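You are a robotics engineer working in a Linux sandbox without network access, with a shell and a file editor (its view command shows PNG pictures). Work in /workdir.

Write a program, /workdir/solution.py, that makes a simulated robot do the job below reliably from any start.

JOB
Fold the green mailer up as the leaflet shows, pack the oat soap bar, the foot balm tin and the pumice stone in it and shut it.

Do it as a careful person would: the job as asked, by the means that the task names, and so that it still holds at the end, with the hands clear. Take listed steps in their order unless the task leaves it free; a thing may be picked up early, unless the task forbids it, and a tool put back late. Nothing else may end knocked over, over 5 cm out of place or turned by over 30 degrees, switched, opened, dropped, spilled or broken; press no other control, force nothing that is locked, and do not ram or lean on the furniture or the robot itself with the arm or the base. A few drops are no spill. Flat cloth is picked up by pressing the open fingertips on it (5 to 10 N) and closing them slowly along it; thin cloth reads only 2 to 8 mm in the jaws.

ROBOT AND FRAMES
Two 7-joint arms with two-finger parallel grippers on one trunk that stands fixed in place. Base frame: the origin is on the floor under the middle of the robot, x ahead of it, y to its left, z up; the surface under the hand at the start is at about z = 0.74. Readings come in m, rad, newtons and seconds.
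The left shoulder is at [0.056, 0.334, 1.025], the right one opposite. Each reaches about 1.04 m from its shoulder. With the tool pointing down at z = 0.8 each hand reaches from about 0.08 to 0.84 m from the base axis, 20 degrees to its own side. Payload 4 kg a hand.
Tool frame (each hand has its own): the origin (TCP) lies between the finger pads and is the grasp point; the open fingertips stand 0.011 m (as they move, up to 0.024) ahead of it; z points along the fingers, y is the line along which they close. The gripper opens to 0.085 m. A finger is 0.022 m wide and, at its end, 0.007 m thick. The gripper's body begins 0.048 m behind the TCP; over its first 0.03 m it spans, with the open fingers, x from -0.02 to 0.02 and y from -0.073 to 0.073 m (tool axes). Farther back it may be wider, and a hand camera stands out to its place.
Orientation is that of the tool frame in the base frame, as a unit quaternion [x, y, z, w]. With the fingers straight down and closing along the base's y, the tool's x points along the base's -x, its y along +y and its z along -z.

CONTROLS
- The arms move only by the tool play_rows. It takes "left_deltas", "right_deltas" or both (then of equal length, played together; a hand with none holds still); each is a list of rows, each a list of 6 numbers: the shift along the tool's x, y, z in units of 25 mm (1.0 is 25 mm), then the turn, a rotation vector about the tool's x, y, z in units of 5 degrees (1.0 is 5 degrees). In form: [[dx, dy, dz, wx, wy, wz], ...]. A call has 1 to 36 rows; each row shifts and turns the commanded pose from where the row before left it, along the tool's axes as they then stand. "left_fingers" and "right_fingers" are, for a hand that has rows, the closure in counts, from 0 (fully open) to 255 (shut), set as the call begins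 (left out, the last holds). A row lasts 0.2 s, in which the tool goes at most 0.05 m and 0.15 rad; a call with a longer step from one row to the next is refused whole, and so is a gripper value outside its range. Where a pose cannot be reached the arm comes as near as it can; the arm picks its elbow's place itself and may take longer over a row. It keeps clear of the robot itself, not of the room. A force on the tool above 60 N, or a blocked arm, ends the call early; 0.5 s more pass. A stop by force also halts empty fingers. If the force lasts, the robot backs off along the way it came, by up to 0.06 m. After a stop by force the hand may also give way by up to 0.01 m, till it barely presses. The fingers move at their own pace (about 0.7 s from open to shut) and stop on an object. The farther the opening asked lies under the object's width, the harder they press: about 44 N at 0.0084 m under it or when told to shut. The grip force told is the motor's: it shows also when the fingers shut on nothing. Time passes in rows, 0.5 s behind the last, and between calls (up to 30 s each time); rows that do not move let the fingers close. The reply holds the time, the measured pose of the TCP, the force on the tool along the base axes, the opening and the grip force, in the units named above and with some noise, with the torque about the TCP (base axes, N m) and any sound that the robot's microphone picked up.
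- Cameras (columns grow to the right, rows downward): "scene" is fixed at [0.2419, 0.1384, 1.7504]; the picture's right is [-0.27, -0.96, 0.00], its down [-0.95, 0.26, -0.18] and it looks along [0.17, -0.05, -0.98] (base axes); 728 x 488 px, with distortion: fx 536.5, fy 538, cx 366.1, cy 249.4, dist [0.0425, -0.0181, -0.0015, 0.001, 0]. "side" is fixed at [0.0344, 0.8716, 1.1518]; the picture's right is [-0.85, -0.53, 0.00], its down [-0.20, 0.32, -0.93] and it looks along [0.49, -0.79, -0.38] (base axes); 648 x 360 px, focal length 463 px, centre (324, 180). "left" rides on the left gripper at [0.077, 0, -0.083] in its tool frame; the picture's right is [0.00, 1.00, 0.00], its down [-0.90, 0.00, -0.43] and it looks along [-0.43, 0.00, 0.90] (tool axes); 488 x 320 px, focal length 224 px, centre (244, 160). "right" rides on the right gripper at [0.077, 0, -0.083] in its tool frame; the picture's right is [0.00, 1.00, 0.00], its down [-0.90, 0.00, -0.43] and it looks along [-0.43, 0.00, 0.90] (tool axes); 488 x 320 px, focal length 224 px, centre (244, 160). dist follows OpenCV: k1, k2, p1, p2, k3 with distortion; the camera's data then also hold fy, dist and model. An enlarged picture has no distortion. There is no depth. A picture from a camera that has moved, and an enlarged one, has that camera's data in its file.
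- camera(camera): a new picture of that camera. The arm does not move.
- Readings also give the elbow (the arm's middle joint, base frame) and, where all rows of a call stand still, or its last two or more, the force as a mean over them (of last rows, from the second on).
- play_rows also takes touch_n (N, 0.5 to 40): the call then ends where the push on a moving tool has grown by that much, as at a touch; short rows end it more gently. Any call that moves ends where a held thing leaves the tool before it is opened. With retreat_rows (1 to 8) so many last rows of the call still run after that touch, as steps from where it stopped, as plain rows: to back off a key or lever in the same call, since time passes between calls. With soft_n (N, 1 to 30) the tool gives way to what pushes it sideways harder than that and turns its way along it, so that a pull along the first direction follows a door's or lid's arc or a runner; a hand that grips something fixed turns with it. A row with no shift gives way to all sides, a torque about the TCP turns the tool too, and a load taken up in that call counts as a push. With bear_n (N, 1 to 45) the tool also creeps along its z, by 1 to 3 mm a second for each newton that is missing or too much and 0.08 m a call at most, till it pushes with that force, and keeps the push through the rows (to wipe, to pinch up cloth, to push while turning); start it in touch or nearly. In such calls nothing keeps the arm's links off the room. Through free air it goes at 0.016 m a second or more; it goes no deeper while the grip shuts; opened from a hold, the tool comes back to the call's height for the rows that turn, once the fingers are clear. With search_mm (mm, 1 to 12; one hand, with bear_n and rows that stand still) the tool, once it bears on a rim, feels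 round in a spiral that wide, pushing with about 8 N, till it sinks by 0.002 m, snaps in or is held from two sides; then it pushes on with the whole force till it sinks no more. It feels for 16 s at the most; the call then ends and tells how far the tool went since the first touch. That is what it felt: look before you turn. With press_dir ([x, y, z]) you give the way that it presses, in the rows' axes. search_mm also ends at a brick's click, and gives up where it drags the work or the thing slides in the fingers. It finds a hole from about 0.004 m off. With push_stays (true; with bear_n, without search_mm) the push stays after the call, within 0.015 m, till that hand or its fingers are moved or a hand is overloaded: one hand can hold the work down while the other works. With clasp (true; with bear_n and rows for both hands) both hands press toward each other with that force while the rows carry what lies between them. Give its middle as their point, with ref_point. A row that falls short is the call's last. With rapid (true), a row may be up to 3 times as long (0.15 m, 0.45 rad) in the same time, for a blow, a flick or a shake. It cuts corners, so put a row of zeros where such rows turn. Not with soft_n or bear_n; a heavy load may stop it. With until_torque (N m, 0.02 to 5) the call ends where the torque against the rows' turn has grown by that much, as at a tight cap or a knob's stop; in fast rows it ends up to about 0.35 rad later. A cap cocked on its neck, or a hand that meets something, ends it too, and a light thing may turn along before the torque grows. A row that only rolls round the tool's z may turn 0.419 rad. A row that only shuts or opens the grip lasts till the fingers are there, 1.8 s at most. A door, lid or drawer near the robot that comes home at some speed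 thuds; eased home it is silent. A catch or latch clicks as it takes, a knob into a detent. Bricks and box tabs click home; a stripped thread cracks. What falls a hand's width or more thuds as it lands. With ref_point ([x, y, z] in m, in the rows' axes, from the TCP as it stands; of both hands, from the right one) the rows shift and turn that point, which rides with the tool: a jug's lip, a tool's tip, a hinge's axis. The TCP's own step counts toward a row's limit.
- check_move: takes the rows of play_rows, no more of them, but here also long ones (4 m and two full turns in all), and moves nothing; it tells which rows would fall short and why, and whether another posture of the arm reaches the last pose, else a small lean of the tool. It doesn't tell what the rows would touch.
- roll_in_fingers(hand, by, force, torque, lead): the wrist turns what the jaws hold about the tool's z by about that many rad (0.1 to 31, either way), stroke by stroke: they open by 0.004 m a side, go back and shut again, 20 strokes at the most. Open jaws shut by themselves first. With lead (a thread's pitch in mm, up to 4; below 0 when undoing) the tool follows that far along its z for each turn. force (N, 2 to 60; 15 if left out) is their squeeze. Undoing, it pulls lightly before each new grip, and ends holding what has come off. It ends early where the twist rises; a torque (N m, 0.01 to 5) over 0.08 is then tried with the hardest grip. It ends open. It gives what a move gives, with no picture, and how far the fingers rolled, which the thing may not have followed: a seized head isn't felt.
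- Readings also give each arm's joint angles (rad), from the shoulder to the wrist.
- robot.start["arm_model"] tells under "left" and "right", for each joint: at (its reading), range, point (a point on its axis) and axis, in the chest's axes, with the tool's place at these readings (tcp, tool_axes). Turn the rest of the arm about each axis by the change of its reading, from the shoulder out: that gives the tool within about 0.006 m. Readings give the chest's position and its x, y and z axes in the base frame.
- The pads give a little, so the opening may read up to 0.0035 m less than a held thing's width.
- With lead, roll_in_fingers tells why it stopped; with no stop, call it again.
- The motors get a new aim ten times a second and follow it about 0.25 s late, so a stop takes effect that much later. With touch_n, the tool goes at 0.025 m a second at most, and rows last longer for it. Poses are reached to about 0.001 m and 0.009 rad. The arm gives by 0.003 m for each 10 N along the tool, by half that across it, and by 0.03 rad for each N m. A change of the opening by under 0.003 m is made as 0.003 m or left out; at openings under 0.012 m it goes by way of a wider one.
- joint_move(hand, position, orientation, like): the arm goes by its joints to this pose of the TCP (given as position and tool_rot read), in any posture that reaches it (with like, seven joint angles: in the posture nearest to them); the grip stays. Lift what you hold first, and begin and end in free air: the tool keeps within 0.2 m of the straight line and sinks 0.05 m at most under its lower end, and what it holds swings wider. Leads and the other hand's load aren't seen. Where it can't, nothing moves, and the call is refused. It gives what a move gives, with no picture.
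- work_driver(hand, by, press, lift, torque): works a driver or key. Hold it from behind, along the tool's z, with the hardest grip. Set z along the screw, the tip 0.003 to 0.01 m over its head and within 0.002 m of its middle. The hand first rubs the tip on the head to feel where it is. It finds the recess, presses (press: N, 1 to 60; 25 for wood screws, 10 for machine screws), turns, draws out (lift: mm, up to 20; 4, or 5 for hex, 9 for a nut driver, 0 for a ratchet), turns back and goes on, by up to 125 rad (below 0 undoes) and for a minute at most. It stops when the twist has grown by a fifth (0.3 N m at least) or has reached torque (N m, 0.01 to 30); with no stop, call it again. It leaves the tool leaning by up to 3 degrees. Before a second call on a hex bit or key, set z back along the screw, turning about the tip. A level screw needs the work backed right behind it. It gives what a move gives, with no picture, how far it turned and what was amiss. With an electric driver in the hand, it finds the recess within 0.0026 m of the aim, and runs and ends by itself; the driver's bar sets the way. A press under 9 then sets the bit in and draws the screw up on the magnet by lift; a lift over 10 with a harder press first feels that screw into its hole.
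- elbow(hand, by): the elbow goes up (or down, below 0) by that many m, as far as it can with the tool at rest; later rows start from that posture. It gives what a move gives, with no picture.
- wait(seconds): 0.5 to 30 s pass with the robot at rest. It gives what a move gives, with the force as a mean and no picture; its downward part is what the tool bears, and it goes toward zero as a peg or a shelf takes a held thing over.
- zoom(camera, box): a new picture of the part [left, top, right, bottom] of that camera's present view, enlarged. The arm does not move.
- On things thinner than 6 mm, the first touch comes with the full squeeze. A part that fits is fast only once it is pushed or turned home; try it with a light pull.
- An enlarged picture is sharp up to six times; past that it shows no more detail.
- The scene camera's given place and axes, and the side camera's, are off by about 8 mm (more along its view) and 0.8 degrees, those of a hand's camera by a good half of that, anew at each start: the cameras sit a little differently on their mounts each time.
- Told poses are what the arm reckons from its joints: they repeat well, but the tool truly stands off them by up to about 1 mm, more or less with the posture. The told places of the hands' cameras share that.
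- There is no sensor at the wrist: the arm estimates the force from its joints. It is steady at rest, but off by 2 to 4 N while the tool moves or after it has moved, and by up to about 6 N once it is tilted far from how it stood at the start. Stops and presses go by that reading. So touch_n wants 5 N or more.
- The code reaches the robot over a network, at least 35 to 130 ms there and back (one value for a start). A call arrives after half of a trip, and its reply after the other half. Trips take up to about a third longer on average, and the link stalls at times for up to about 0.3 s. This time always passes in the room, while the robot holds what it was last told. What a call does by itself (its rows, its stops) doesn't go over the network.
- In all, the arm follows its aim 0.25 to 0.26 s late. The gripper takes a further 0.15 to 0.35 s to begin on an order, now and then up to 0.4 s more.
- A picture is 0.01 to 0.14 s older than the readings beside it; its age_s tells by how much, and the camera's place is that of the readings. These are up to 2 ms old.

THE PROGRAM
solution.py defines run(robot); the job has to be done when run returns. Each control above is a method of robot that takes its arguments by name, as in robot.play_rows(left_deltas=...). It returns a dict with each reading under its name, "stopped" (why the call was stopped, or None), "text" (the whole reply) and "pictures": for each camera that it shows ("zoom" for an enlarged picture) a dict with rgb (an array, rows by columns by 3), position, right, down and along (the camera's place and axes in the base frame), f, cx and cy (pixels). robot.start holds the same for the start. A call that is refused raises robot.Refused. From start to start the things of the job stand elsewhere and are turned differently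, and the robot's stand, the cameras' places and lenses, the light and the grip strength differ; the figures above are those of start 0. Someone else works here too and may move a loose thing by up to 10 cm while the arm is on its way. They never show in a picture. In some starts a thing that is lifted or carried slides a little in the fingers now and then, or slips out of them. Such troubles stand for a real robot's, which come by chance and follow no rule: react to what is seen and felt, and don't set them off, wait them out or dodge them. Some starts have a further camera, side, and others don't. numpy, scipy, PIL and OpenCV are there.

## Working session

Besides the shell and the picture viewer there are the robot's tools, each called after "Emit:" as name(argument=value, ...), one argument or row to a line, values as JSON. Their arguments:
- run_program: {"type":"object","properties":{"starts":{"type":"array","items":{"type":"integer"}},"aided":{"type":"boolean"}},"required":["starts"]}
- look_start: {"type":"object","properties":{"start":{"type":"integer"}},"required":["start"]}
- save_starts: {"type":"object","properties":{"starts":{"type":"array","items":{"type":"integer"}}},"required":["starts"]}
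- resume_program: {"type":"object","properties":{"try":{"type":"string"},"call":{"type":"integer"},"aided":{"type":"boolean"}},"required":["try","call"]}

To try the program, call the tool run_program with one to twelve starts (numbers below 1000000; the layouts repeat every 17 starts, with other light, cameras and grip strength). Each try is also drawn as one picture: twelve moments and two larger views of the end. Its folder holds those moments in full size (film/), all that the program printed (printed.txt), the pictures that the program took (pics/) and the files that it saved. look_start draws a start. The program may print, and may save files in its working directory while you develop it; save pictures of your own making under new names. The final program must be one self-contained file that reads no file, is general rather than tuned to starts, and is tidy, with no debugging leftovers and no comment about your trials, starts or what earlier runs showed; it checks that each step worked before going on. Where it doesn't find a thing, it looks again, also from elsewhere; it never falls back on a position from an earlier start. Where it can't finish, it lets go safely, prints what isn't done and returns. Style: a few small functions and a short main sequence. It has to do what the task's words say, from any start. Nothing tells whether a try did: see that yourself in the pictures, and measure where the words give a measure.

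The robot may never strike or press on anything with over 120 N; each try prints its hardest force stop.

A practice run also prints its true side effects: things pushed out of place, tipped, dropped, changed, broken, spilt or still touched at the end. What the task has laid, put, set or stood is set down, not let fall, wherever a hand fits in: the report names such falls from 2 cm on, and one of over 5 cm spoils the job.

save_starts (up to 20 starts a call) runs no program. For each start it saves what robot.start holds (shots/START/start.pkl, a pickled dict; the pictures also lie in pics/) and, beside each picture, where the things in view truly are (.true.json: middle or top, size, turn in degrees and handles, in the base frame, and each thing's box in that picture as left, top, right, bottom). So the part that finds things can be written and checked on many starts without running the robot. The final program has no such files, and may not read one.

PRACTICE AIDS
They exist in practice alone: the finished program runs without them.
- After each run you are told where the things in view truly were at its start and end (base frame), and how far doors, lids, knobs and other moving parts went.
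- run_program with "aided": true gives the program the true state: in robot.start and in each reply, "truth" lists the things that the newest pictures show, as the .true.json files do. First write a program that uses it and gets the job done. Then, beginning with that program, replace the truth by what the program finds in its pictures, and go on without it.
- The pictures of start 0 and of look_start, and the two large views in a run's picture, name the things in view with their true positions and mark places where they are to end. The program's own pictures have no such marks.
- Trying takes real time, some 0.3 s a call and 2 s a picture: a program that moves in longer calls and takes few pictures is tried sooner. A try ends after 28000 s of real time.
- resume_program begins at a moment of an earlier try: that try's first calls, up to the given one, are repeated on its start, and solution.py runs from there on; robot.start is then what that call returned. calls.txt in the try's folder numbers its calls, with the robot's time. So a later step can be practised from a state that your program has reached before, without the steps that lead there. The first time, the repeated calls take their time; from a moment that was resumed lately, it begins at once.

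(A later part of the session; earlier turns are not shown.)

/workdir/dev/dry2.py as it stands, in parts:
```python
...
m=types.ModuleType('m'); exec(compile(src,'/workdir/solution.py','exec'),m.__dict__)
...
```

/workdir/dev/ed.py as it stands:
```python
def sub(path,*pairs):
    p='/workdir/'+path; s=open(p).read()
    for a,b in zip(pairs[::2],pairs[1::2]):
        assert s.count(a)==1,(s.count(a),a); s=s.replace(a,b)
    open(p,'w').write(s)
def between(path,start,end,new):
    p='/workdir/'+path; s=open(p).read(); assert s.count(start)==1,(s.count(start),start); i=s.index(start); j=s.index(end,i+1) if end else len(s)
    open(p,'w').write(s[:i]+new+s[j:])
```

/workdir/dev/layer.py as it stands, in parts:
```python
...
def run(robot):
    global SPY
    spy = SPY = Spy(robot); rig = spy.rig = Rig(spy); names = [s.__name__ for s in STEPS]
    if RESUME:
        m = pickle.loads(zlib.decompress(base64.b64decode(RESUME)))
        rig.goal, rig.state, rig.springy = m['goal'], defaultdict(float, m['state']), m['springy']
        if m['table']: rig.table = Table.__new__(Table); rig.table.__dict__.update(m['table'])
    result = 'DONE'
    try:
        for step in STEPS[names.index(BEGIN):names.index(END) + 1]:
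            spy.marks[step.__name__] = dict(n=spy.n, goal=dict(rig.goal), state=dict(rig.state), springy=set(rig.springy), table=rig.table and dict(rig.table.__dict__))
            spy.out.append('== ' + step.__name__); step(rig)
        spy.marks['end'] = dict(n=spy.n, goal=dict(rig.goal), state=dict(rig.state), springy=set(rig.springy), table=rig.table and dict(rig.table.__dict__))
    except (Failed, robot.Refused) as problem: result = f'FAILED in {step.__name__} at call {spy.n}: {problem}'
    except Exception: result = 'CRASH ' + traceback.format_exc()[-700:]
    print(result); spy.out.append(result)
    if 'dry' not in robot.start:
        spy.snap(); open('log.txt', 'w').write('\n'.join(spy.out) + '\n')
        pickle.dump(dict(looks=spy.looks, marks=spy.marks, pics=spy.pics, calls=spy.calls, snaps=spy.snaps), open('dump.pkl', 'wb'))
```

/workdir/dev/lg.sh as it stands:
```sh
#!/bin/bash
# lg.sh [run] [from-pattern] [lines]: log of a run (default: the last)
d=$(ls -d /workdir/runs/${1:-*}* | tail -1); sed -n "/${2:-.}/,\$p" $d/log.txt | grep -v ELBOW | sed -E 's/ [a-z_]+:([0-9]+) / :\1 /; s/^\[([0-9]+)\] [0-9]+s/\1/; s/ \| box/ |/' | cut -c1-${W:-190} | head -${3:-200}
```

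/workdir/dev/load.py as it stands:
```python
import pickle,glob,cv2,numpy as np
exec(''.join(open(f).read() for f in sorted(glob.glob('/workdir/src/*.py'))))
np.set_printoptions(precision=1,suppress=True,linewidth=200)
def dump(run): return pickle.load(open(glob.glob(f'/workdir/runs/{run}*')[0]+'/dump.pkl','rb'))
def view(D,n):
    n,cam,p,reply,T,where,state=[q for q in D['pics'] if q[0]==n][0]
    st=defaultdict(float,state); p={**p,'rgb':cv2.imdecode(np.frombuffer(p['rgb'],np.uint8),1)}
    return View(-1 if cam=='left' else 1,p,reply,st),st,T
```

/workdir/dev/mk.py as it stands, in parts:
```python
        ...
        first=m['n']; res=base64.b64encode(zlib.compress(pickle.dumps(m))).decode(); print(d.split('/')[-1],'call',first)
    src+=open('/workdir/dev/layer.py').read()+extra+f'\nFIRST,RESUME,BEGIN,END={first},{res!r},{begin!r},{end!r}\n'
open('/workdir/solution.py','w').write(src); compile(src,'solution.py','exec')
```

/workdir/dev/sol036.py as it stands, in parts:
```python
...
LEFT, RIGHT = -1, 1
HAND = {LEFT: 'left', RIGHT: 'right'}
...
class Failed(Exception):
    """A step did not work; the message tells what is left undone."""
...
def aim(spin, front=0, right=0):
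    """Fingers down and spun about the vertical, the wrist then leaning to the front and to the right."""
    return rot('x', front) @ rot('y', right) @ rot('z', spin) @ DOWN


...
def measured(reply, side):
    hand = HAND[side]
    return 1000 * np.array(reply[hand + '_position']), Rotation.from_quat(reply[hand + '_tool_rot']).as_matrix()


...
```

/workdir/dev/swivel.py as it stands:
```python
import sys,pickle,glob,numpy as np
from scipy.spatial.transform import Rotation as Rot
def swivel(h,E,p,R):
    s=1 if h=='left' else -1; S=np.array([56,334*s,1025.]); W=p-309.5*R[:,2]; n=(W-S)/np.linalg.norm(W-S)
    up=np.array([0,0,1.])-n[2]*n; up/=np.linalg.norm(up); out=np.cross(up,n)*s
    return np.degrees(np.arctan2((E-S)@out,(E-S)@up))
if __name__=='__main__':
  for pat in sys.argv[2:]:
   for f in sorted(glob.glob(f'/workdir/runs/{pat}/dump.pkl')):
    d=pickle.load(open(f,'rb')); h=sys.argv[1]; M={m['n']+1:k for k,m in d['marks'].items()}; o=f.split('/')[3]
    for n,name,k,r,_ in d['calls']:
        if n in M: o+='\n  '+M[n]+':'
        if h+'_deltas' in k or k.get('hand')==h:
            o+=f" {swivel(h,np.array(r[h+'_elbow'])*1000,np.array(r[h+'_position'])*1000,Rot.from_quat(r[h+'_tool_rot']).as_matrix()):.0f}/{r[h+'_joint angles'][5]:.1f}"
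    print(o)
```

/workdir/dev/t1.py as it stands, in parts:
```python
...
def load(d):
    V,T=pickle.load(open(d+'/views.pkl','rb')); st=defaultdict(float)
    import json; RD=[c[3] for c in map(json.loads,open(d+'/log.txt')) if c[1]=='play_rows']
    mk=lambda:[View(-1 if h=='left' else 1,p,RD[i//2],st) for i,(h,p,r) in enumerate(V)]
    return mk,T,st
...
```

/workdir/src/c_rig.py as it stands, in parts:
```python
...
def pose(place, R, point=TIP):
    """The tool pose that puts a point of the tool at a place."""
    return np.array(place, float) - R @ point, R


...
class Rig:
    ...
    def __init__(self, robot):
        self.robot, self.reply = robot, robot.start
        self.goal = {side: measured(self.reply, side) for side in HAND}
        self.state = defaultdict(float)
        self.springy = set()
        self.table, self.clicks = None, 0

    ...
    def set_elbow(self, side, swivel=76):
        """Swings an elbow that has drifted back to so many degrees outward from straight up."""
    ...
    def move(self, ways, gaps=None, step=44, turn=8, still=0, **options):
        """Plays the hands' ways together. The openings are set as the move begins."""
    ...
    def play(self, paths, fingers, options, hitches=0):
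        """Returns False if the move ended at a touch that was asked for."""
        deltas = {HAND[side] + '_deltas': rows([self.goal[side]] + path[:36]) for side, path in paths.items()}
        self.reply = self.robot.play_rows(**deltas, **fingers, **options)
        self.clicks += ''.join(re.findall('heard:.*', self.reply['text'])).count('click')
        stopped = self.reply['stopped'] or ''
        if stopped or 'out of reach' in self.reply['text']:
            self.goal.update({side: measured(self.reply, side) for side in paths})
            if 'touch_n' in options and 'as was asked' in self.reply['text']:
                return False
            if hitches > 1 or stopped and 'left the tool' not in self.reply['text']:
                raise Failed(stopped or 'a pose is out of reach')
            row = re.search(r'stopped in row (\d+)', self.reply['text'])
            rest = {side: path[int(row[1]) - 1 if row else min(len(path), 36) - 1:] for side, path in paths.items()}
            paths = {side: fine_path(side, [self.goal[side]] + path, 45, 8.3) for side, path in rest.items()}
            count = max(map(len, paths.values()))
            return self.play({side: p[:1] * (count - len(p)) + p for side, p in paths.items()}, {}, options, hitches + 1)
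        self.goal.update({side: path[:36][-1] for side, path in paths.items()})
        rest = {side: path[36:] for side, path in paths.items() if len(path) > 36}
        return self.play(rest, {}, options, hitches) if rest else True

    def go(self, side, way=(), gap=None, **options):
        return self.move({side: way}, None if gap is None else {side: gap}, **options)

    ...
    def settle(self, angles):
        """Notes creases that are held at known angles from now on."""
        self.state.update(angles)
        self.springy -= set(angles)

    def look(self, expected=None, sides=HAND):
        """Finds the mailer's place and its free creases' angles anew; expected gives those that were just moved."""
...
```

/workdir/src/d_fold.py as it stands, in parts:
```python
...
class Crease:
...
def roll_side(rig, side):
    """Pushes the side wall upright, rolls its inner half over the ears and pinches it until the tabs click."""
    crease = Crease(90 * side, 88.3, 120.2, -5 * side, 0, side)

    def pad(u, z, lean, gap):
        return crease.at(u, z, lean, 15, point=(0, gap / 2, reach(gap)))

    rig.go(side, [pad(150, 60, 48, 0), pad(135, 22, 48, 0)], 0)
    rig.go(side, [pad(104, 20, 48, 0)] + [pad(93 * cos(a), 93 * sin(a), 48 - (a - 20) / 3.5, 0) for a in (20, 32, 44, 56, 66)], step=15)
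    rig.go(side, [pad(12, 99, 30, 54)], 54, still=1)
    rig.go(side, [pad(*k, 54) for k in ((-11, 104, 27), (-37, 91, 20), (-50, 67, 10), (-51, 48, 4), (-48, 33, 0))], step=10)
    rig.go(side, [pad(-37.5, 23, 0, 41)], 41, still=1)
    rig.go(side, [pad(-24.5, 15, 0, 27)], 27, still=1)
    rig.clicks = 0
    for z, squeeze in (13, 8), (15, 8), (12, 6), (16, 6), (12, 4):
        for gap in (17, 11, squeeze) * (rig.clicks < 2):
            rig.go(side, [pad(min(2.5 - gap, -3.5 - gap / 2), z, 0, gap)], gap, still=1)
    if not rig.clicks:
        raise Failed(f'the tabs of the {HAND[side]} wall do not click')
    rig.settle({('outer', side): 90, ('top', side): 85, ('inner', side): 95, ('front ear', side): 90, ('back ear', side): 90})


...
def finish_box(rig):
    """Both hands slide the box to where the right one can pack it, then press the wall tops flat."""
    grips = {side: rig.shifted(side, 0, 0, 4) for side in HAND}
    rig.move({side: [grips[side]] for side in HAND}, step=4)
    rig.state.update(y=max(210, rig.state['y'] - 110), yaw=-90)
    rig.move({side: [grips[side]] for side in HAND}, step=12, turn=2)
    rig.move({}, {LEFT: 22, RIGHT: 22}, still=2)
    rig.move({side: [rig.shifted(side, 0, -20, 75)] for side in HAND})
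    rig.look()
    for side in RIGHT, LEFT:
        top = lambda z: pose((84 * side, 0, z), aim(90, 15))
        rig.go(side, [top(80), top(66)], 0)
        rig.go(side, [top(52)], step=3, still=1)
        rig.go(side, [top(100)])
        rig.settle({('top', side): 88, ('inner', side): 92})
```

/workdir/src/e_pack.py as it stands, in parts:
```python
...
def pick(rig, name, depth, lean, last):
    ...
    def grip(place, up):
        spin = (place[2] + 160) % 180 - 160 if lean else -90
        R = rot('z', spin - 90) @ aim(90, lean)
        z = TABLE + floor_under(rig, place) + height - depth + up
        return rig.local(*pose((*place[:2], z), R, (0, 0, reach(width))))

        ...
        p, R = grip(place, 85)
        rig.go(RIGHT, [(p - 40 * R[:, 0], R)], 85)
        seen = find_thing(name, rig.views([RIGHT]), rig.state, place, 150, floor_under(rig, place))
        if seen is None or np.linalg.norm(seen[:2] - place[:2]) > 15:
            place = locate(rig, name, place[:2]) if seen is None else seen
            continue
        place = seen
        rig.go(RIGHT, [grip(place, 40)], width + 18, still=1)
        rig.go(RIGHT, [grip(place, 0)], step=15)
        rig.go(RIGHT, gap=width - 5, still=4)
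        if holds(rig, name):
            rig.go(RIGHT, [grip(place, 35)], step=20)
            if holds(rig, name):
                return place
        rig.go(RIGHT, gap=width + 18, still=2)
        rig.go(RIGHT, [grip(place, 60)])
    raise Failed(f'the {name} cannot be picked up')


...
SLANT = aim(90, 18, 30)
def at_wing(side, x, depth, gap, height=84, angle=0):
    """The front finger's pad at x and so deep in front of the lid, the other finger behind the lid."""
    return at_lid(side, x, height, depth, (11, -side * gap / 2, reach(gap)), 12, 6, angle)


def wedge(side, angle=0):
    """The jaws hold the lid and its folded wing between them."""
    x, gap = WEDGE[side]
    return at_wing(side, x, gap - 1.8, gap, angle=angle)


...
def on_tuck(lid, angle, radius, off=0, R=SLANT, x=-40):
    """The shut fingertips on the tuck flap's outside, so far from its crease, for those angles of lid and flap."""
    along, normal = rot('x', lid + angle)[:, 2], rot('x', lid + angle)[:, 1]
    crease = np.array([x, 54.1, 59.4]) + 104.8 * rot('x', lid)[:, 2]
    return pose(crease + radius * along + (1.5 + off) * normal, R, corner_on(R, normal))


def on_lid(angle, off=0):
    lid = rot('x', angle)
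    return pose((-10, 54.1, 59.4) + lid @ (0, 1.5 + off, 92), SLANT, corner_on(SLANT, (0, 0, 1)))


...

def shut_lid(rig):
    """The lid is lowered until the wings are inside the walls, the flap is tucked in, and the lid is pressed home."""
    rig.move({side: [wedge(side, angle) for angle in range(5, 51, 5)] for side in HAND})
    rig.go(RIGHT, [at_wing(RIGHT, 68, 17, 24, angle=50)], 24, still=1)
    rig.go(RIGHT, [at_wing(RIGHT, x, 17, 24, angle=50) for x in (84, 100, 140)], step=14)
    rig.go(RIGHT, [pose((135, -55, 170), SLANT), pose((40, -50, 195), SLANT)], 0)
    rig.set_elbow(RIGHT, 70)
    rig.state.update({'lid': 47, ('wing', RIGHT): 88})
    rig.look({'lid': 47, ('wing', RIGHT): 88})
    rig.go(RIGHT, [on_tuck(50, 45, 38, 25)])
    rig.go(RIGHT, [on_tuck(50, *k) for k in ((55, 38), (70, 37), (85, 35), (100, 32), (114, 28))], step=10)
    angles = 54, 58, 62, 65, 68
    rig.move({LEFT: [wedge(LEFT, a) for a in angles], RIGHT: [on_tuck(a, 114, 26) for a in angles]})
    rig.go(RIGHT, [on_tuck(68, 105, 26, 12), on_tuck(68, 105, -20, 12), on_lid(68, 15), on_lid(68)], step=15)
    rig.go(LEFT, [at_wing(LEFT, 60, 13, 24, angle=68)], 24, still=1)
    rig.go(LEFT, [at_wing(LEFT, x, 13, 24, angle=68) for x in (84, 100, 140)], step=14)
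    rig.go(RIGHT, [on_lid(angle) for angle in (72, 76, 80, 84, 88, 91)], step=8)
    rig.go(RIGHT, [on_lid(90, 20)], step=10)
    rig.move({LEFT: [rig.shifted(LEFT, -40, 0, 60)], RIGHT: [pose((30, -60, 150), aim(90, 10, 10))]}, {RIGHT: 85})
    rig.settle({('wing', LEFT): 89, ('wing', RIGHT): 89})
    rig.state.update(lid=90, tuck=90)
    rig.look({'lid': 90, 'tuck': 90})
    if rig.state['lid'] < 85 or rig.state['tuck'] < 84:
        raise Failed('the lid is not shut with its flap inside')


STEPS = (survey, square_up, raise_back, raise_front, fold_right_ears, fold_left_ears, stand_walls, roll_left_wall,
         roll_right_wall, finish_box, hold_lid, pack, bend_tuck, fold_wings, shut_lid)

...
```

```bash
cd /workdir; cat > /tmp/e.py <<'EOF'
import sys; sys.path.insert(0,'dev')
from ed import *
sub('src/c_rig.py', "self.table, self.clicks = None, 0", "self.table, self.clicks, self.latched = None, 0, set()",
 "            self.goal.update({side: measured(self.reply, side) for side in paths})\n", "            self.goal.update({side: measured(self.reply, side) for side in HAND if side in paths or HAND[side] in stopped})\n",
 "            if hitches > 1 or stopped and", """            if not stopped and all(np.linalg.norm(path[-1][0] - self.goal[side][0]) < 2 + 3 * hitches for side, path in paths.items()):
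                return True
            if hitches > 1 or stopped and""")
between('src/d_fold.py', "    rig.clicks = 0\n", "    rig.settle({('outer', side): 90, ('top', side): 85", """    heard = rig.clicks
    for z in 13, 11, 15, 11, 16, 12:
        for u, gap in (-14.5, 17), (-8.5, 11), (-7.5, 8):
            rig.go(side, [pad(u, z, 0, gap)], gap, still=1)
        if rig.gap(side) < 11.5 and (rig.clicks > heard or z < 13):
            break
    else:
        raise Failed(f'the {HAND[side]} inner wall does not close')
    if rig.clicks > heard:
        rig.latched.add(side)
""")
between('src/d_fold.py', "    for side in RIGHT, LEFT:\n        top =", None, '''    for side in RIGHT, LEFT:
        press_top(rig, side)


def press_top(rig, side):
    """Presses a side wall's top flat; its tabs must have clicked by then."""
    top, heard = (lambda z: pose((84 * side, 0, z), aim(90, 15))), rig.clicks
    rig.go(side, [top(80), top(66)], 0)
    for z in 52, 49, 46:
        rig.go(side, [top(z)], step=3, still=1)
        rig.go(side, [top(100)])
        if side in rig.latched or rig.clicks > heard:
            return rig.settle({('top', side): 88, ('inner', side): 92})
        rig.go(side, [top(66)])
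    raise Failed(f'the tabs of the {HAND[side]} wall do not click')
''')
sub('src/d_fold.py', "rig.settle({('outer', side): 90, ('top', side): 85, ('inner', side): 95,", "rig.settle({('outer', side): 90, ('top', side): 81, ('inner', side): 99,")
sub('src/e_pack.py', """        rig.go(RIGHT, [grip(place, 0)], step=15)
        rig.go(RIGHT, gap=width - 5, still=4)
""", """        if rig.go(RIGHT, [grip(place, 0)], step=15, touch_n=12):
            rig.go(RIGHT, gap=width - 5, still=4)
""")
between('src/e_pack.py', "def shut_lid(rig):", "STEPS = ", '''def tuck_in(rig):
    """The lid is lowered until the wings are inside the walls, then on with the flap pushed behind the front wall."""
    rig.move({side: [wedge(side, angle) for angle in range(5, 51, 5)] for side in HAND})
    rig.go(RIGHT, [at_wing(RIGHT, 68, 17, 24, angle=50)], 24, still=1)
    rig.go(RIGHT, [at_wing(RIGHT, x, 17, 24, angle=50) for x in (84, 100, 140)], step=14)
    rig.go(RIGHT, [pose((135, -55, 170), SLANT)], 0)
    angles = 54, 58, 62, 65, 68
    for push in 118, 124, 130:
        rig.go(RIGHT, [pose((40, -50, 195), SLANT)])
        rig.set_elbow(RIGHT, 70)
        rig.state.update({'lid': 47, 'tuck': 50, ('wing', RIGHT): 88})
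        rig.look({('wing', RIGHT): 88})
        rig.go(RIGHT, [on_tuck(50, 45, 38, 25)])
        rig.go(RIGHT, [on_tuck(50, *k) for k in ((55, 38), (70, 37), (85, 35), (100, 32), (push, 28))], step=10)
        rig.move({LEFT: [wedge(LEFT, a) for a in angles], RIGHT: [on_tuck(a, push, 26) for a in angles]})
        rig.go(RIGHT, [on_tuck(68, 105, 26, 12), on_tuck(68, 105, -20, 12), pose((30, -40, 150), SLANT)], step=15)
        rig.state['lid'] = 66
        rig.look({'tuck': 104})
        if rig.state['tuck'] > 88:
            return
        rig.go(LEFT, [wedge(LEFT, a) for a in (62, 56, 50)])
    raise Failed('the tuck flap does not go in')


def shut_lid(rig):
    """The right hand takes the lid over from the left one and presses it home."""
    rig.go(RIGHT, [on_lid(68, 15), on_lid(68)], step=15)
    rig.go(LEFT, [at_wing(LEFT, 60, 13, 24, angle=68)], 24, still=1)
    rig.go(LEFT, [at_wing(LEFT, x, 13, 24, angle=68) for x in (84, 100, 140)], step=14)
    rig.settle({('wing', LEFT): 89, ('wing', RIGHT): 89})
    for last in 93, 95, 97:
        rig.go(RIGHT, [on_lid(angle) for angle in (72, 76, 80, 84, 88, last)], step=8, still=1)
        rig.go(RIGHT, [on_lid(90, 20)], step=10)
        rig.move({LEFT: [at_wing(LEFT, 200, 13, 24, angle=68)], RIGHT: [pose((30, -60, 150), aim(90, 10, 10))]})
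        rig.state.update(lid=75, tuck=98)
        rig.look({'lid': 90, 'tuck': 90})
        if rig.state['lid'] > 85 and rig.state['tuck'] > 80:
            return
    raise Failed('the lid does not stay shut with its flap inside')


''')
sub('src/e_pack.py', "fold_wings, shut_lid)", "fold_wings, tuck_in, shut_lid)")
sub('dev/layer.py', "        if m['table']:", "        rig.latched = {-1, 1}\n        if m['table']:")
EOF
python3 /tmp/e.py; python3 dev/mk.py dev; python3 dev/dry2.py 3 12 2>&1 | tail -12; python3 dev/mk.py dev
cat > /tmp/t.py <<'EOF'
exec(open('/workdir/dev/load.py').read())
D=dump('036')
for n,name,k,r,T in D['calls']:
    if 231<=n<=240:
        t=[t for t in T or [] if 'tin' in t['name']]; print(n, np.array(r['right_position'])*1000, t and t[0]['centre'])
EOF
python3 /tmp/t.py; nproc
```

```text
layout 3 edge 372.0 tray [ 612. -188.] blank [559, 157, -29] work [432. 215. 517. 215.]
   -> [472. 215. -55.]   -> [432. 215. -81.]   -> [432. 215. -90.]   -> [517. 215. -90.]Traceback (most recent call last):
  File "/workdir/dev/dry2.py", line 57, in <module>
    for step in m.STEPS: f.step=step.__name__; step(rig)
                                               ~~~~^^^^^
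  File "/workdir/solution.py", line 869, in finish_box
    press_top(rig, side)
    ~~~~~~~~~^^^^^^^^^^^
  File "/workdir/solution.py", line 882, in press_top
    raise Failed(f'the tabs of the {HAND[side]} wall do not click')
m.Failed: the tabs of the right wall do not click
231 [ 455.2 -204.4  930.5] [0.455, -0.176, 0.754]
233 [ 453.4 -215.8  862.3] [0.455, -0.176, 0.754]
235 [ 452.8 -175.7  816.7] [0.409, -0.141, 0.755]
236 [ 453.  -176.   776.9] [0.406, -0.138, 0.754]
237 [ 453.  -176.   776.9] [0.406, -0.138, 0.754]
238 [ 453.  -176.   776.9] [0.406, -0.138, 0.754]
239 [ 452.9 -176.1  836.9] [0.406, -0.138, 0.754]
240 [ 452.4 -215.9  861.5] [0.406, -0.138, 0.754]
2
```

```bash
cd /workdir; grep -n "text" dev/dry2.py | cut -c1-220; sed -n 45,70p dev/dry2.py | cut -c1-240
```

```text
16:        r={'text':'t: click','stopped':None,'t':s.t,'pictures':{}}
def look(self,expected=None,sides=m.HAND): self.state.update(expected or {}); return views(self,sides)
m.Rig.views,m.Rig.look=views,look
m.holds=lambda *a:True; m.in_box=lambda *a:(50,0) if 'soap' in a[1] else (-50,0)
for L in map(int,sys.argv[1:]):
    tb,st=TB[L] if isinstance(TB[L][0],dict) and 'edge' in TB[L][0] else TB[L][::-1]
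    table=m.Table.__new__(m.Table); table.__dict__.update(tb)
    m.find_blank=lambda *a:{k:st[k] for k in('x','y','yaw')}; m.fit=lambda v,s,*a:(s,1); T=m.Table; m.Table=lambda *a:table
    m.find_thing=lambda name,*a:np.r_[table.tray+{'p':(-40,-60),'o':(60,0),'f':(0,60)}[name[0]],{'p':30,'o':110,'f':0}[name[0]]]
    f=Fake(); rig=m.Rig(f); print('layout',L,'edge',table.edge,'tray',table.tray,'blank',[round(st[k]) for k in('x','y','yaw')],'work',np.array(m.work_places(table)).ravel())
    _np=m.next_place
    def nxt(*a): r=_np(*a); print('   ->',np.round(r),end=''); return r
    m.next_place=nxt
    for step in m.STEPS: f.step=step.__name__; step(rig)
    m.Table=T; m.next_place=_np
    print(f'\n   t={f.t:.0f} calls={f.n} pics={f.pics} elbows={f.el}')
    for h,Q in f.Q.items():
        d=defaultdict(dict)
        for stp,n,bad in Q:
            for b in bad: d[stp][b[:3]]=b+f'@{n}'
        if d: print('  ',h,{k:' '.join(v.values()) for k,v in d.items()})
```

```bash
cd /workdir; sed -i "s/'text':'t: click'/'text':'heard: click'/; s/m.in_box=lambda.*/m.lies_at=lambda *a:True; m.Rig.gap=lambda s,side:5/" dev/dry2.py; python3 dev/dry2.py 3 12 1 9 2>&1 | cut -c1-400
```

```text
layout 3 edge 372.0 tray [ 612. -188.] blank [559, 157, -29] work [432. 215. 517. 215.]
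   -> [472. 215. -55.]   -> [432. 215. -81.]   -> [432. 215. -90.]   -> [517. 215. -90.]
   t=387 calls=180 pics=78 elbows=22
   left {'raise_back': 'j6=2.10@24'}
   right {'fold_wings': 'sw=110@162'}
layout 12 edge 276.0 tray [ 452. -180.] blank [434, 225, -168] work [406. 215. 445. 215.]
   -> [ 406.  215. -142.]   -> [ 396.  225. -116.]   -> [396. 215. -90.]   -> [406. 215. -90.]   -> [445. 215. -90.]
   t=385 calls=183 pics=80 elbows=21
   left {'raise_back': 'j6=2.02@27', 'roll_left_wall': 'sw=112@66'}
   right {'fold_wings': 'sw=111@165', 'tuck_in': 'w0=0.00@172'}
layout 1 edge 224.0 tray [412. -32.] blank [368, 275, -120] work [409. 295. 477. 295.]
   -> [429. 315. -94.]   -> [409. 295. -90.]   -> [477. 295. -90.]
   t=375 calls=177 pics=76 elbows=19
   left {'raise_back': 'j6=2.04@21', 'roll_left_wall': 'sw=113@60 j7=3.03@66'}
   right {'fold_wings': 'sw=115@162 w0=-0.68@162 j5=4.22@162', 'tuck_in': 'j5=4.78@171 sw=111@163 w0=-1.00@171', 'shut_lid': 'j5=4.42@177 w0=-1.38@177'}
layout 9 edge 228.0 tray [ 468. -116.] blank [390, 303, -108] work [358. 290. 475. 290.]
   -> [358. 290. -90.]   -> [475. 290. -90.]
   t=370 calls=174 pics=74 elbows=19
   left {'roll_left_wall': 'sw=113@57 j7=3.04@63'}
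   right {'fold_wings': 'sw=111@146', 'tuck_in': 'w0=-0.07@163'}
```

```bash
cd /workdir; python3 dev/mk.py dev
```

```text
(no output)
```

Emit:
run_program(
  starts=[1,3,4,9,13],
  aided=true,
)

```text
start 1: the program ran to its end; ended at 454 s after 295 calls; force stops 0; side effects: none; picture: runs/037_start1/film.png
truly, at the start (base frame, m): green mailer middle [0.368, 0.275, 0.741], turned -120.0 degrees; oat soap bar middle [0.339, -0.006, 0.755], turned -109.0 degrees; green mailer inside top [0.372, 0.273, 0.743], turned -120.0 degrees; foot balm tin middle [0.413, -0.032, 0.754], turned -109.0 degrees; pumice stone middle [0.486, -0.057, 0.755], turned -109.0 degrees; gift tray middle [0.413, -0.032, 0.746], turned -109.0 degrees; green mailer right lid wing middle [0.462, 0.108, 0.741], turned to 0.0 degrees (shut 90.0, open 0.0); green mailer right back ear middle [0.384, 0.14, 0.741], turned to 0.0 degrees (shut 90.0, open 0.0); green mailer right inner wall middle [0.277, 0.118, 0.741], turned to 0.0 degrees (shut 90.0, open 0.0); green mailer right wall top middle [0.293, 0.146, 0.741], turned to 0.0 degrees (shut 90.0, open 0.0); green mailer left outer wall middle [0.427, 0.377, 0.741], turned to -0.0 degrees (shut 90.0, open 0.0); green mailer left back ear middle [0.493, 0.328, 0.741], turned to 0.0 degrees (shut 90.0, open 0.0); green mailer left wall top middle [0.443, 0.405, 0.741], turned to 0.0 degrees (shut 90.0, open 0.0); green mailer right outer wall middle [0.309, 0.174, 0.741], turned to -0.0 degrees (shut 90.0, open 0.0); green mailer left inner wall middle [0.459, 0.432, 0.741], turned to 0.0 degrees (shut 90.0, open 0.0); green mailer left front ear middle [0.352, 0.41, 0.741], turned to -0.0 degrees (shut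 90.0, open 0.0)
truly, at the end (base frame, m): green mailer middle [0.473, 0.216, 0.741], turned -84.0 degrees; oat soap bar middle [0.48, 0.166, 0.754], turned 11.0 degrees; green mailer inside top [0.477, 0.217, 0.743], turned -84.0 degrees; foot balm tin middle [0.455, 0.195, 0.767], turned 120.0 degrees; pumice stone middle [0.474, 0.242, 0.763], turned 2.0 degrees; green mailer lid middle [0.473, 0.216, 0.798], turned to 89.9 degrees (shut 90.0, open 0.0); green mailer right wall top middle [0.481, 0.131, 0.8], turned to 84.5 degrees (shut 90.0, open 0.0); green mailer left wall top middle [0.464, 0.301, 0.8], turned to 89.4 degrees (shut 90.0, open 0.0); green mailer tuck flap middle [0.421, 0.211, 0.772], turned to 89.7 degrees (shut 90.0, open 0.0); green mailer front wall middle [0.418, 0.211, 0.77], turned to 89.2 degrees (shut 90.0, open 0.0); green mailer left outer wall middle [0.464, 0.304, 0.771], turned to 89.5 degrees (shut 90.0, open 0.0); green mailer left front ear middle [0.433, 0.298, 0.769], turned to 89.5 degrees (shut 90.0, open 0.0); green mailer left inner wall middle [0.464, 0.297, 0.771], turned to 89.9 degrees (shut 90.0, open 0.0); green mailer right lid wing middle [0.48, 0.139, 0.777], turned to 88.9 degrees (shut 90.0, open 0.0); green mailer right front ear middle [0.451, 0.128, 0.769], turned to 89.5 degrees (shut 90.0, open 0.0); green mailer left lid wing middle [0.465, 0.292, 0.777], turned to 92.1 degrees (shut 90.0, open 0.0)
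truly, parts that move: green mailer right lid wing turns from 90 (shut) to 0 (open) degrees: 0 at the start, 0 to 123.4 on the way, 88.9 at the end; green mailer right back ear turns from 90 (shut) to 0 (open) degrees: 0 at the start, 0 to 160.3 on the way, 89.5 at the end; green mailer right inner wall turns from 90 (shut) to 0 (open) degrees: 0 at the start, -0.1 to 104.2 on the way, 94.7 at the end; green mailer right wall top turns from 90 (shut) to 0 (open) degrees: 0 at the start, 0 to 99.1 on the way, 84.5 at the end; green mailer left outer wall turns from 90 (shut) to 0 (open) degrees: -0 at the start, -0 to 90.4 on the way, 89.5 at the end; green mailer left back ear turns from 90 (shut) to 0 (open) degrees: 0 at the start, 0 to 167.4 on the way, 89.5 at the end; green mailer left wall top turns from 90 (shut) to 0 (open) degrees: 0 at the start, 0 to 99.1 on the way, 89.4 at the end; green mailer right outer wall turns from 90 (shut) to 0 (open) degrees: -0 at the start, -0 to 90.4 on the way, 89.5 at the end
DONE

start 3: the program ran to its end; ended at 427 s after 303 calls; force stops 0; side effects: none; picture: runs/037_start3/film.png
truly, at the start (base frame, m): green mailer middle [0.559, 0.158, 0.741], turned -29.0 degrees; oat soap bar middle [0.543, -0.148, 0.755], turned -120.0 degrees; green mailer inside top [0.561, 0.161, 0.743], turned -29.0 degrees; foot balm tin middle [0.61, -0.187, 0.754], turned -120.0 degrees; pumice stone middle [0.678, -0.226, 0.755], turned -120.0 degrees; green mailer left outer wall middle [0.456, 0.215, 0.741], turned to -0.0 degrees (shut 90.0, open 0.0); green mailer front wall middle [0.519, 0.085, 0.741], turned to 0.0 degrees (shut 90.0, open 0.0); green mailer left front ear middle [0.425, 0.139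, 0.741], turned to -0.0 degrees (shut 90.0, open 0.0); green mailer back wall middle [0.6, 0.231, 0.741], turned to -0.0 degrees (shut 90.0, open 0.0); green mailer left wall top middle [0.428, 0.23, 0.741], turned to -0.0 degrees (shut 90.0, open 0.0); green mailer left back ear middle [0.504, 0.282, 0.741], turned to 0.0 degrees (shut 90.0, open 0.0); green mailer left inner wall middle [0.4, 0.246, 0.741], turned to 0.0 degrees (shut 90.0, open 0.0); green mailer right outer wall middle [0.662, 0.101, 0.741], turned to -0.0 degrees (shut 90.0, open 0.0); green mailer right front ear middle [0.615, 0.034, 0.741], turned to -0.0 degrees (shut 90.0, open 0.0); green mailer right back ear middle [0.694, 0.176, 0.741], turned to 0.0 degrees (shut 90.0, open 0.0); green mailer lid middle [0.639, 0.302, 0.741], turned to -0.0 degrees (shut 90.0, open 0.0)
truly, at the end (base frame, m): green mailer middle [0.526, 0.216, 0.741], turned -81.0 degrees; oat soap bar middle [0.536, 0.167, 0.754], turned 9.0 degrees; green mailer inside top [0.53, 0.216, 0.743], turned -81.0 degrees; foot balm tin middle [0.509, 0.215, 0.754], turned -113.0 degrees; pumice stone middle [0.523, 0.264, 0.754], turned 9.0 degrees; green mailer lid middle [0.527, 0.216, 0.797], turned to 91.2 degrees (shut 90.0, open 0.0); green mailer right wall top middle [0.539, 0.132, 0.8], turned to 81.8 degrees (shut 90.0, open 0.0); green mailer left wall top middle [0.514, 0.3, 0.8], turned to 86.2 degrees (shut 90.0, open 0.0); green mailer front wall middle [0.472, 0.208, 0.77], turned to 89.2 degrees (shut 90.0, open 0.0); green mailer tuck flap middle [0.475, 0.208, 0.77], turned to 88.4 degrees (shut 90.0, open 0.0); green mailer left outer wall middle [0.513, 0.303, 0.771], turned to 89.5 degrees (shut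 90.0, open 0.0); green mailer left front ear middle [0.483, 0.295, 0.769], turned to 89.5 degrees (shut 90.0, open 0.0); green mailer right front ear middle [0.509, 0.127, 0.769], turned to 89.5 degrees (shut 90.0, open 0.0); green mailer left inner wall middle [0.514, 0.296, 0.771], turned to 93.1 degrees (shut 90.0, open 0.0); green mailer right lid wing middle [0.538, 0.139, 0.776], turned to 88.9 degrees (shut 90.0, open 0.0); green mailer left lid wing middle [0.515, 0.292, 0.776], turned to 89.3 degrees (shut 90.0, open 0.0)
truly, parts that move: green mailer left outer wall turns from 90 (shut) to 0 (open) degrees: -0 at the start, -0 to 90.4 on the way, 89.5 at the end; green mailer front wall turns from 90 (shut) to 0 (open) degrees: 0 at the start, 0 to 90.6 on the way, 89.2 at the end; green mailer left front ear turns from 90 (shut) to 0 (open) degrees: -0 at the start, -0 to 162.8 on the way, 89.5 at the end; green mailer back wall turns from 90 (shut) to 0 (open) degrees: -0 at the start, -0 to 91.3 on the way, 91.2 at the end; green mailer left wall top turns from 90 (shut) to 0 (open) degrees: -0 at the start, -0 to 99 on the way, 86.2 at the end; green mailer left back ear turns from 90 (shut) to 0 (open) degrees: 0 at the start, 0 to 160.4 on the way, 89.5 at the end; green mailer left inner wall turns from 90 (shut) to 0 (open) degrees: 0 at the start, 0 to 107 on the way, 93.1 at the end; green mailer right outer wall turns from 90 (shut) to 0 (open) degrees: -0 at the start, -0 to 90.4 on the way, 89.6 at the end
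DONE

start 4: the program ran to its end; ended at 372 s after 248 calls; force stops 0; side effects: gift mailer lid is still touched; gift mailer left dust is still touched; picture: runs/037_start4/film.png
truly, at the start (base frame, m): green mailer middle [0.497, 0.214, 0.741], turned -51.0 degrees; oat soap bar middle [0.52, -0.063, 0.755], turned 79.0 degrees; green mailer inside top [0.501, 0.216, 0.743], turned -51.0 degrees; foot balm tin middle [0.443, -0.048, 0.754], turned 79.0 degrees; pumice stone middle [0.367, -0.032, 0.755], turned 79.0 degrees; green mailer back wall middle [0.562, 0.266, 0.741], turned to -0.0 degrees (shut 90.0, open 0.0); green mailer lid middle [0.625, 0.318, 0.741], turned to -0.0 degrees (shut 90.0, open 0.0); green mailer left back ear middle [0.492, 0.349, 0.741], turned to 0.0 degrees (shut 90.0, open 0.0); green mailer left lid wing middle [0.563, 0.394, 0.741], turned to 0.0 degrees (shut 90.0, open 0.0); green mailer right back ear middle [0.629, 0.182, 0.741], turned to 0.0 degrees (shut 90.0, open 0.0); green mailer left outer wall middle [0.423, 0.304, 0.741], turned to -0.0 degrees (shut 90.0, open 0.0); green mailer right lid wing middle [0.687, 0.243, 0.741], turned to 0.0 degrees (shut 90.0, open 0.0); gift tray middle [0.443, -0.048, 0.746], turned 79.0 degrees; green mailer tuck flap middle [0.685, 0.367, 0.741], turned to -0.0 degrees (shut 90.0, open 0.0); green mailer left wall top middle [0.402, 0.329, 0.741], turned to 0.0 degrees (shut 90.0, open 0.0); green mailer right outer wall middle [0.572, 0.123, 0.741], turned to -0.0 degrees (shut 90.0, open 0.0)
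truly, at the end (base frame, m): green mailer middle [0.47, 0.21, 0.742], turned -90.0 degrees; oat soap bar middle [0.475, 0.16, 0.755], turned 180.0 degrees; green mailer inside top [0.474, 0.21, 0.743], turned -90.0 degrees; foot balm tin middle [0.456, 0.213, 0.754], turned 78.0 degrees; pumice stone middle [0.476, 0.26, 0.754], turned 179.0 degrees; green mailer left lid wing middle [0.525, 0.309, 0.853], turned to 0.3 degrees (shut 90.0, open 0.0); green mailer lid middle [0.525, 0.21, 0.852], turned to 0.8 degrees (shut 90.0, open 0.0); green mailer left wall top middle [0.471, 0.296, 0.8], turned to 90.6 degrees (shut 90.0, open 0.0); green mailer tuck flap middle [0.504, 0.21, 0.918], turned to 56.1 degrees (shut 90.0, open 0.0); green mailer right lid wing middle [0.507, 0.123, 0.853], turned to 60.2 degrees (shut 90.0, open 0.0); green mailer left back ear middle [0.501, 0.296, 0.769], turned to 89.5 degrees (shut 90.0, open 0.0); green mailer left inner wall middle [0.471, 0.292, 0.771], turned to 88.7 degrees (shut 90.0, open 0.0); green mailer left outer wall middle [0.471, 0.299, 0.771], turned to 89.5 degrees (shut 90.0, open 0.0); green mailer left front ear middle [0.44, 0.296, 0.769], turned to 89.5 degrees (shut 90.0, open 0.0); green mailer back wall middle [0.525, 0.21, 0.771], turned to 89.2 degrees (shut 90.0, open 0.0); green mailer right wall top middle [0.47, 0.125, 0.8], turned to 81.5 degrees (shut 90.0, open 0.0)
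truly, parts that move: green mailer back wall turns from 90 (shut) to 0 (open) degrees: -0 at the start, -0 to 89.3 on the way, 89.2 at the end; green mailer lid turns from 90 (shut) to 0 (open) degrees: -0 at the start, -0 to 9.1 on the way, 0.8 at the end; green mailer left back ear turns from 90 (shut) to 0 (open) degrees: 0 at the start, 0 to 164 on the way, 89.5 at the end; green mailer left lid wing turns from 90 (shut) to 0 (open) degrees: 0 at the start, -0.4 to 2.6 on the way, 0.3 at the end; green mailer right back ear turns from 90 (shut) to 0 (open) degrees: 0 at the start, 0 to 159.5 on the way, 89.5 at the end; green mailer left outer wall turns from 90 (shut) to 0 (open) degrees: -0 at the start, -0 to 90.4 on the way, 89.5 at the end; green mailer right lid wing turns from 90 (shut) to 0 (open) degrees: 0 at the start, 0 to 117.4 on the way, 60.2 at the end; green mailer tuck flap turns from 90 (shut) to 0 (open) degrees: -0 at the start, -0 to 112.6 on the way, 56.1 at the end
FAILED in fold_wings at call 248: the right wing is not folded

start 9: the program ran to its end; ended at 436 s after 292 calls; force stops 0; side effects: none; picture: runs/037_start9/film.png
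truly, at the start (base frame, m): green mailer middle [0.391, 0.302, 0.741], turned -108.0 degrees; oat soap bar middle [0.518, -0.055, 0.755], turned 138.0 degrees; green mailer inside top [0.394, 0.301, 0.743], turned -108.0 degrees; foot balm tin middle [0.466, -0.113, 0.754], turned 138.0 degrees; pumice stone middle [0.414, -0.171, 0.755], turned 138.0 degrees; gift tray middle [0.466, -0.113, 0.746], turned 138.0 degrees; green mailer left back ear middle [0.502, 0.38, 0.741], turned to 0.0 degrees (shut 90.0, open 0.0); green mailer left lid wing middle [0.578, 0.344, 0.741], turned to 0.0 degrees (shut 90.0, open 0.0); green mailer back wall middle [0.47, 0.276, 0.741], turned to -0.0 degrees (shut 90.0, open 0.0); green mailer lid middle [0.547, 0.251, 0.741], turned to -0.0 degrees (shut 90.0, open 0.0); green mailer left outer wall middle [0.427, 0.414, 0.741], turned to -0.0 degrees (shut 90.0, open 0.0); green mailer left wall top middle [0.437, 0.445, 0.741], turned to 0.0 degrees (shut 90.0, open 0.0); green mailer left inner wall middle [0.447, 0.475, 0.741], turned to 0.0 degrees (shut 90.0, open 0.0); green mailer tuck flap middle [0.621, 0.227, 0.741], turned to -0.0 degrees (shut 90.0, open 0.0); green mailer left front ear middle [0.347, 0.431, 0.741], turned to -0.0 degrees (shut 90.0, open 0.0); green mailer right lid wing middle [0.517, 0.158, 0.741], turned to 0.0 degrees (shut 90.0, open 0.0)
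truly, at the end (base frame, m): green mailer middle [0.481, 0.209, 0.741], turned -80.0 degrees; oat soap bar middle [0.493, 0.162, 0.754], turned -169.0 degrees; green mailer inside top [0.485, 0.209, 0.743], turned -80.0 degrees; foot balm tin middle [0.466, 0.209, 0.754], turned 148.0 degrees; pumice stone middle [0.485, 0.264, 0.754], turned -175.0 degrees; green mailer lid middle [0.482, 0.209, 0.799], turned to 89.8 degrees (shut 90.0, open 0.0); green mailer right wall top middle [0.496, 0.125, 0.8], turned to 83.4 degrees (shut 90.0, open 0.0); green mailer tuck flap middle [0.431, 0.2, 0.772], turned to 89.8 degrees (shut 90.0, open 0.0); green mailer left wall top middle [0.467, 0.293, 0.8], turned to 86.3 degrees (shut 90.0, open 0.0); green mailer front wall middle [0.428, 0.2, 0.77], turned to 89.2 degrees (shut 90.0, open 0.0); green mailer left outer wall middle [0.467, 0.296, 0.771], turned to 89.5 degrees (shut 90.0, open 0.0); green mailer left front ear middle [0.437, 0.287, 0.769], turned to 89.5 degrees (shut 90.0, open 0.0); green mailer right lid wing middle [0.495, 0.132, 0.777], turned to 88.9 degrees (shut 90.0, open 0.0); green mailer right front ear middle [0.465, 0.12, 0.769], turned to 89.5 degrees (shut 90.0, open 0.0); green mailer left inner wall middle [0.468, 0.289, 0.771], turned to 92.9 degrees (shut 90.0, open 0.0); green mailer left lid wing middle [0.469, 0.285, 0.777], turned to 88.9 degrees (shut 90.0, open 0.0)
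truly, parts that move: green mailer left back ear turns from 90 (shut) to 0 (open) degrees: 0 at the start, 0 to 161.4 on the way, 89.5 at the end; green mailer left lid wing turns from 90 (shut) to 0 (open) degrees: 0 at the start, -0.4 to 144.8 on the way, 88.9 at the end; green mailer back wall turns from 90 (shut) to 0 (open) degrees: -0 at the start, -0 to 91.3 on the way, 91.2 at the end; green mailer lid turns from 90 (shut) to 0 (open) degrees: -0 at the start, -0 to 89.8 on the way, 89.8 at the end; green mailer left outer wall turns from 90 (shut) to 0 (open) degrees: -0 at the start, -0 to 90.3 on the way, 89.5 at the end; green mailer left wall top turns from 90 (shut) to 0 (open) degrees: 0 at the start, 0 to 89.5 on the way, 86.3 at the end; green mailer left inner wall turns from 90 (shut) to 0 (open) degrees: 0 at the start, 0 to 103.6 on the way, 92.9 at the end; green mailer tuck flap turns from 90 (shut) to 0 (open) degrees: -0 at the start, -0 to 113.2 on the way, 89.8 at the end
DONE

start 13: the program ran to its end; ended at 356 s after 245 calls; force stops 0; side effects: gift mailer lid is still touched; gift mailer left dust is still touched; picture: runs/037_start13/film.png
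truly, at the start (base frame, m): green mailer middle [0.481, 0.254, 0.741], turned -138.0 degrees; oat soap bar middle [0.447, -0.108, 0.755], turned -75.0 degrees; green mailer inside top [0.483, 0.251, 0.743], turned -138.0 degrees; foot balm tin middle [0.522, -0.088, 0.754], turned -75.0 degrees; pumice stone middle [0.598, -0.069, 0.755], turned -75.0 degrees; green mailer front wall middle [0.426, 0.315, 0.741], turned to 0.0 degrees (shut 90.0, open 0.0); green mailer left front ear middle [0.507, 0.387, 0.741], turned to -0.0 degrees (shut 90.0, open 0.0); green mailer left outer wall middle [0.568, 0.332, 0.741], turned to -0.0 degrees (shut 90.0, open 0.0); gift tray middle [0.522, -0.088, 0.746], turned -75.0 degrees; green mailer left wall top middle [0.592, 0.354, 0.741], turned to 0.0 degrees (shut 90.0, open 0.0); green mailer right front ear middle [0.345, 0.242, 0.741], turned to -0.0 degrees (shut 90.0, open 0.0); green mailer left inner wall middle [0.616, 0.375, 0.741], turned to 0.0 degrees (shut 90.0, open 0.0); green mailer back wall middle [0.536, 0.192, 0.741], turned to -0.0 degrees (shut 90.0, open 0.0); green mailer left back ear middle [0.616, 0.265, 0.741], turned to 0.0 degrees (shut 90.0, open 0.0); green mailer right outer wall middle [0.393, 0.175, 0.741], turned to -0.0 degrees (shut 90.0, open 0.0); green mailer right lid wing middle [0.518, 0.065, 0.741], turned to 0.0 degrees (shut 90.0, open 0.0)
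truly, at the end (base frame, m): green mailer middle [0.461, 0.21, 0.742], turned -90.0 degrees; oat soap bar middle [0.464, 0.158, 0.755], turned 0.0 degrees; green mailer inside top [0.465, 0.21, 0.743], turned -90.0 degrees; foot balm tin middle [0.447, 0.21, 0.754], turned -77.0 degrees; pumice stone middle [0.463, 0.258, 0.754], turned 1.0 degrees; green mailer left lid wing middle [0.516, 0.308, 0.853], turned to 0.3 degrees (shut 90.0, open 0.0); green mailer lid middle [0.516, 0.21, 0.852], turned to 0.8 degrees (shut 90.0, open 0.0); green mailer left wall top middle [0.462, 0.295, 0.799], turned to 92.7 degrees (shut 90.0, open 0.0); green mailer tuck flap middle [0.494, 0.21, 0.918], turned to 56.8 degrees (shut 90.0, open 0.0); green mailer right lid wing middle [0.496, 0.123, 0.852], turned to 63.6 degrees (shut 90.0, open 0.0); green mailer left back ear middle [0.492, 0.295, 0.769], turned to 89.5 degrees (shut 90.0, open 0.0); green mailer left outer wall middle [0.462, 0.298, 0.771], turned to 89.5 degrees (shut 90.0, open 0.0); green mailer left inner wall middle [0.462, 0.291, 0.771], turned to 86.6 degrees (shut 90.0, open 0.0); green mailer left front ear middle [0.431, 0.295, 0.769], turned to 89.5 degrees (shut 90.0, open 0.0); green mailer back wall middle [0.516, 0.21, 0.771], turned to 89.5 degrees (shut 90.0, open 0.0); green mailer right wall top middle [0.461, 0.124, 0.8], turned to 87.3 degrees (shut 90.0, open 0.0)
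truly, parts that move: green mailer front wall turns from 90 (shut) to 0 (open) degrees: 0 at the start, 0 to 92.5 on the way, 89.4 at the end; green mailer left front ear turns from 90 (shut) to 0 (open) degrees: -0 at the start, -0 to 164.1 on the way, 89.5 at the end; green mailer left outer wall turns from 90 (shut) to 0 (open) degrees: -0 at the start, -0 to 90.4 on the way, 89.5 at the end; green mailer left wall top turns from 90 (shut) to 0 (open) degrees: 0 at the start, 0 to 99.5 on the way, 92.7 at the end; green mailer right front ear turns from 90 (shut) to 0 (open) degrees: -0 at the start, -0 to 159.6 on the way, 89.5 at the end; green mailer left inner wall turns from 90 (shut) to 0 (open) degrees: 0 at the start, 0 to 105.1 on the way, 86.6 at the end; green mailer back wall turns from 90 (shut) to 0 (open) degrees: -0 at the start, -0 to 89.5 on the way, 89.5 at the end; green mailer left back ear turns from 90 (shut) to 0 (open) degrees: 0 at the start, 0 to 161.9 on the way, 89.5 at the end
FAILED in fold_wings at call 245: the right wing is not folded
```

```bash
cd /workdir; for s in 4 13; do dev/lg.sh 037_start$s '^== hold_lid' | grep -E 'LOOK|heard|stopp' | cut -c1-110; echo; done; W=100 dev/lg.sh 037_start1/ '^== pack' 2>/dev/null | head -0; sed -n '/^== pack/,/^== bend/p' runs/037_start1/log.txt | grep -v ELBOW | sed -E 's/ [a-z_]+:([0-9]+) / /; s/^\[([0-9]+)\] [0-9]+s/\1/; s/ \| box.*//' | cut -c1-130
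```

```text
   LOOK[180] err 0.3,0.7,0.0 q0.99 0.2s lid=4/6 tuck=4/1
   LOOK[200] err -0.0,0.4,-0.2 q0.59 1.7s lid=-2/2 tuck=2/1
   LOOK[217] err -1.3,-0.3,-1.0 q0.70 0.2s lid=4/1 tuck=-8/1
   LOOK[231] err -1.4,0.3,-0.6 q0.84 0.2s lid=8/2 tuck=-9/1
   LOOK[238] err 1.3,1.1,-0.6 q0.95 0.3s lid=0/1 tuck=56/56
   LOOK[248] err 1.4,1.0,-1.5 q0.91 0.3s Rw=26/60 lid=0/1 tuck=57/56

   LOOK[177] err 0.2,0.0,0.0 q0.95 0.2s lid=2/4 tuck=3/1
   LOOK[197] err -0.1,0.0,0.2 q0.96 0.2s lid=-1/1 tuck=3/1
   LOOK[214] err -0.1,-0.5,0.4 q0.97 0.2s lid=-1/1 tuck=1/-1
   LOOK[228] err -2.0,0.2,0.1 q0.90 0.1s lid=-0/2 tuck=0/-1
   LOOK[235] err -0.2,0.7,0.3 q0.97 0.2s lid=0/1 tuck=57/57
   LOOK[245] err 1.9,1.2,-0.8 q0.93 0.3s Rw=22/64 lid=1/1 tuck=58/57

== pack
189 |r [267,-53,179] F[0,0,0] g85/0
   FIND[191] pumice stone [492. -66.  68.] true [493. -67. 755.] -112.0 tilt0
192 |r [308,15,115] F[0,0,0] g85/0
   FIND[193] pumice stone [493. -66.  67.] true [493. -67. 755.] -112.0 tilt0
194 |r [273,29,52] F[0,0,0] g58/0
195 |r [273,28,12] F[0,-1,1] g58/0
196 |r [274,28,9] F[0,-1,1] g40/18
197 |r [273,28,45] F[0,0,-1] g40/18
198 |r [-21,-2,88] F[0,0,1] g40/18
199 |r [-21,3,8] F[0,0,1] g40/18
200 |r [-21,3,8] F[0,0,1] g44/0
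201 |r [-21,-1,39] F[-1,1,0] g44/0
202 |r [15,2,34] F[0,0,1] g0/19
203 |r [-16,3,9] F[0,0,0] g0/20
204 |r [-9,3,91] F[0,-1,0] g0/19
   LOOK[206] err 0.2,-0.8,0.1 q0.98 0.2s lid=-1/0 tuck=2/1
207 |r [269,-52,179] F[0,-1,0] g85/0
   FIND[208] oat soap bar [348.  -6.  67.] true [348.  -8. 755.] -112.0 tilt0
209 |r [254,-132,115] F[-1,-1,0] g85/0
   FIND[210] oat soap bar [348.  -6.  68.] true [348.  -8. 755.] -112.0 tilt0
211 |r [221,-118,54] F[0,-1,1] g62/0
212 |r [221,-118,14] F[-1,0,0] g62/0
213 |r [222,-119,10] F[0,0,1] g43/11
214 |r [222,-118,46] F[1,0,-1] g43/11
215 |r [23,-2,89] F[2,0,0] g43/11
216 |r [23,3,9] F[1,0,0] g43/11
217 |r [23,3,10] F[1,0,1] g48/0
218 |r [22,-2,40] F[0,0,-1] g48/0
219 |r [-14,2,34] F[1,1,0] g0/19
220 |r [16,2,9] F[1,0,2] g0/18
221 |r [6,3,91] F[1,0,1] g0/19
   LOOK[223] err -0.4,-0.3,0.1 q0.98 0.2s lid=-1/-0 tuck=2/1
224 |r [270,-54,179] F[0,-1,0] g85/0
   FIND[225] foot balm tin [420. -37.   0.] true [421. -37. 754.] -112.0 tilt0
226 |r [290,-45,111] F[0,0,2] g85/0
   FIND[227] foot balm tin [420. -36.   0.] true [421. -37. 754.] -112.0 tilt0
228 |r [249,-46,59] F[0,-1,1] g66/0
229 |r [249,-47,19] F[0,0,1] g66/0
230 |r [249,-47,16] F[1,0,3] g48/18
231 |r [248,-46,51] F[1,1,0] g48/18
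232 |r [0,-14,94] F[0,0,-1] g48/18
233 |r [-3,-13,40] F[11,-7,33] g48/17
234 |r [-3,-12,41] F[1,0,1] g52/0
235 |r [0,-19,98] F[1,0,0] g52/0
   LOOK[237] err -2.0,-0.2,-0.3 q0.98 0.2s lid=-1/-0 tuck=1/0
== bend_tuck
```

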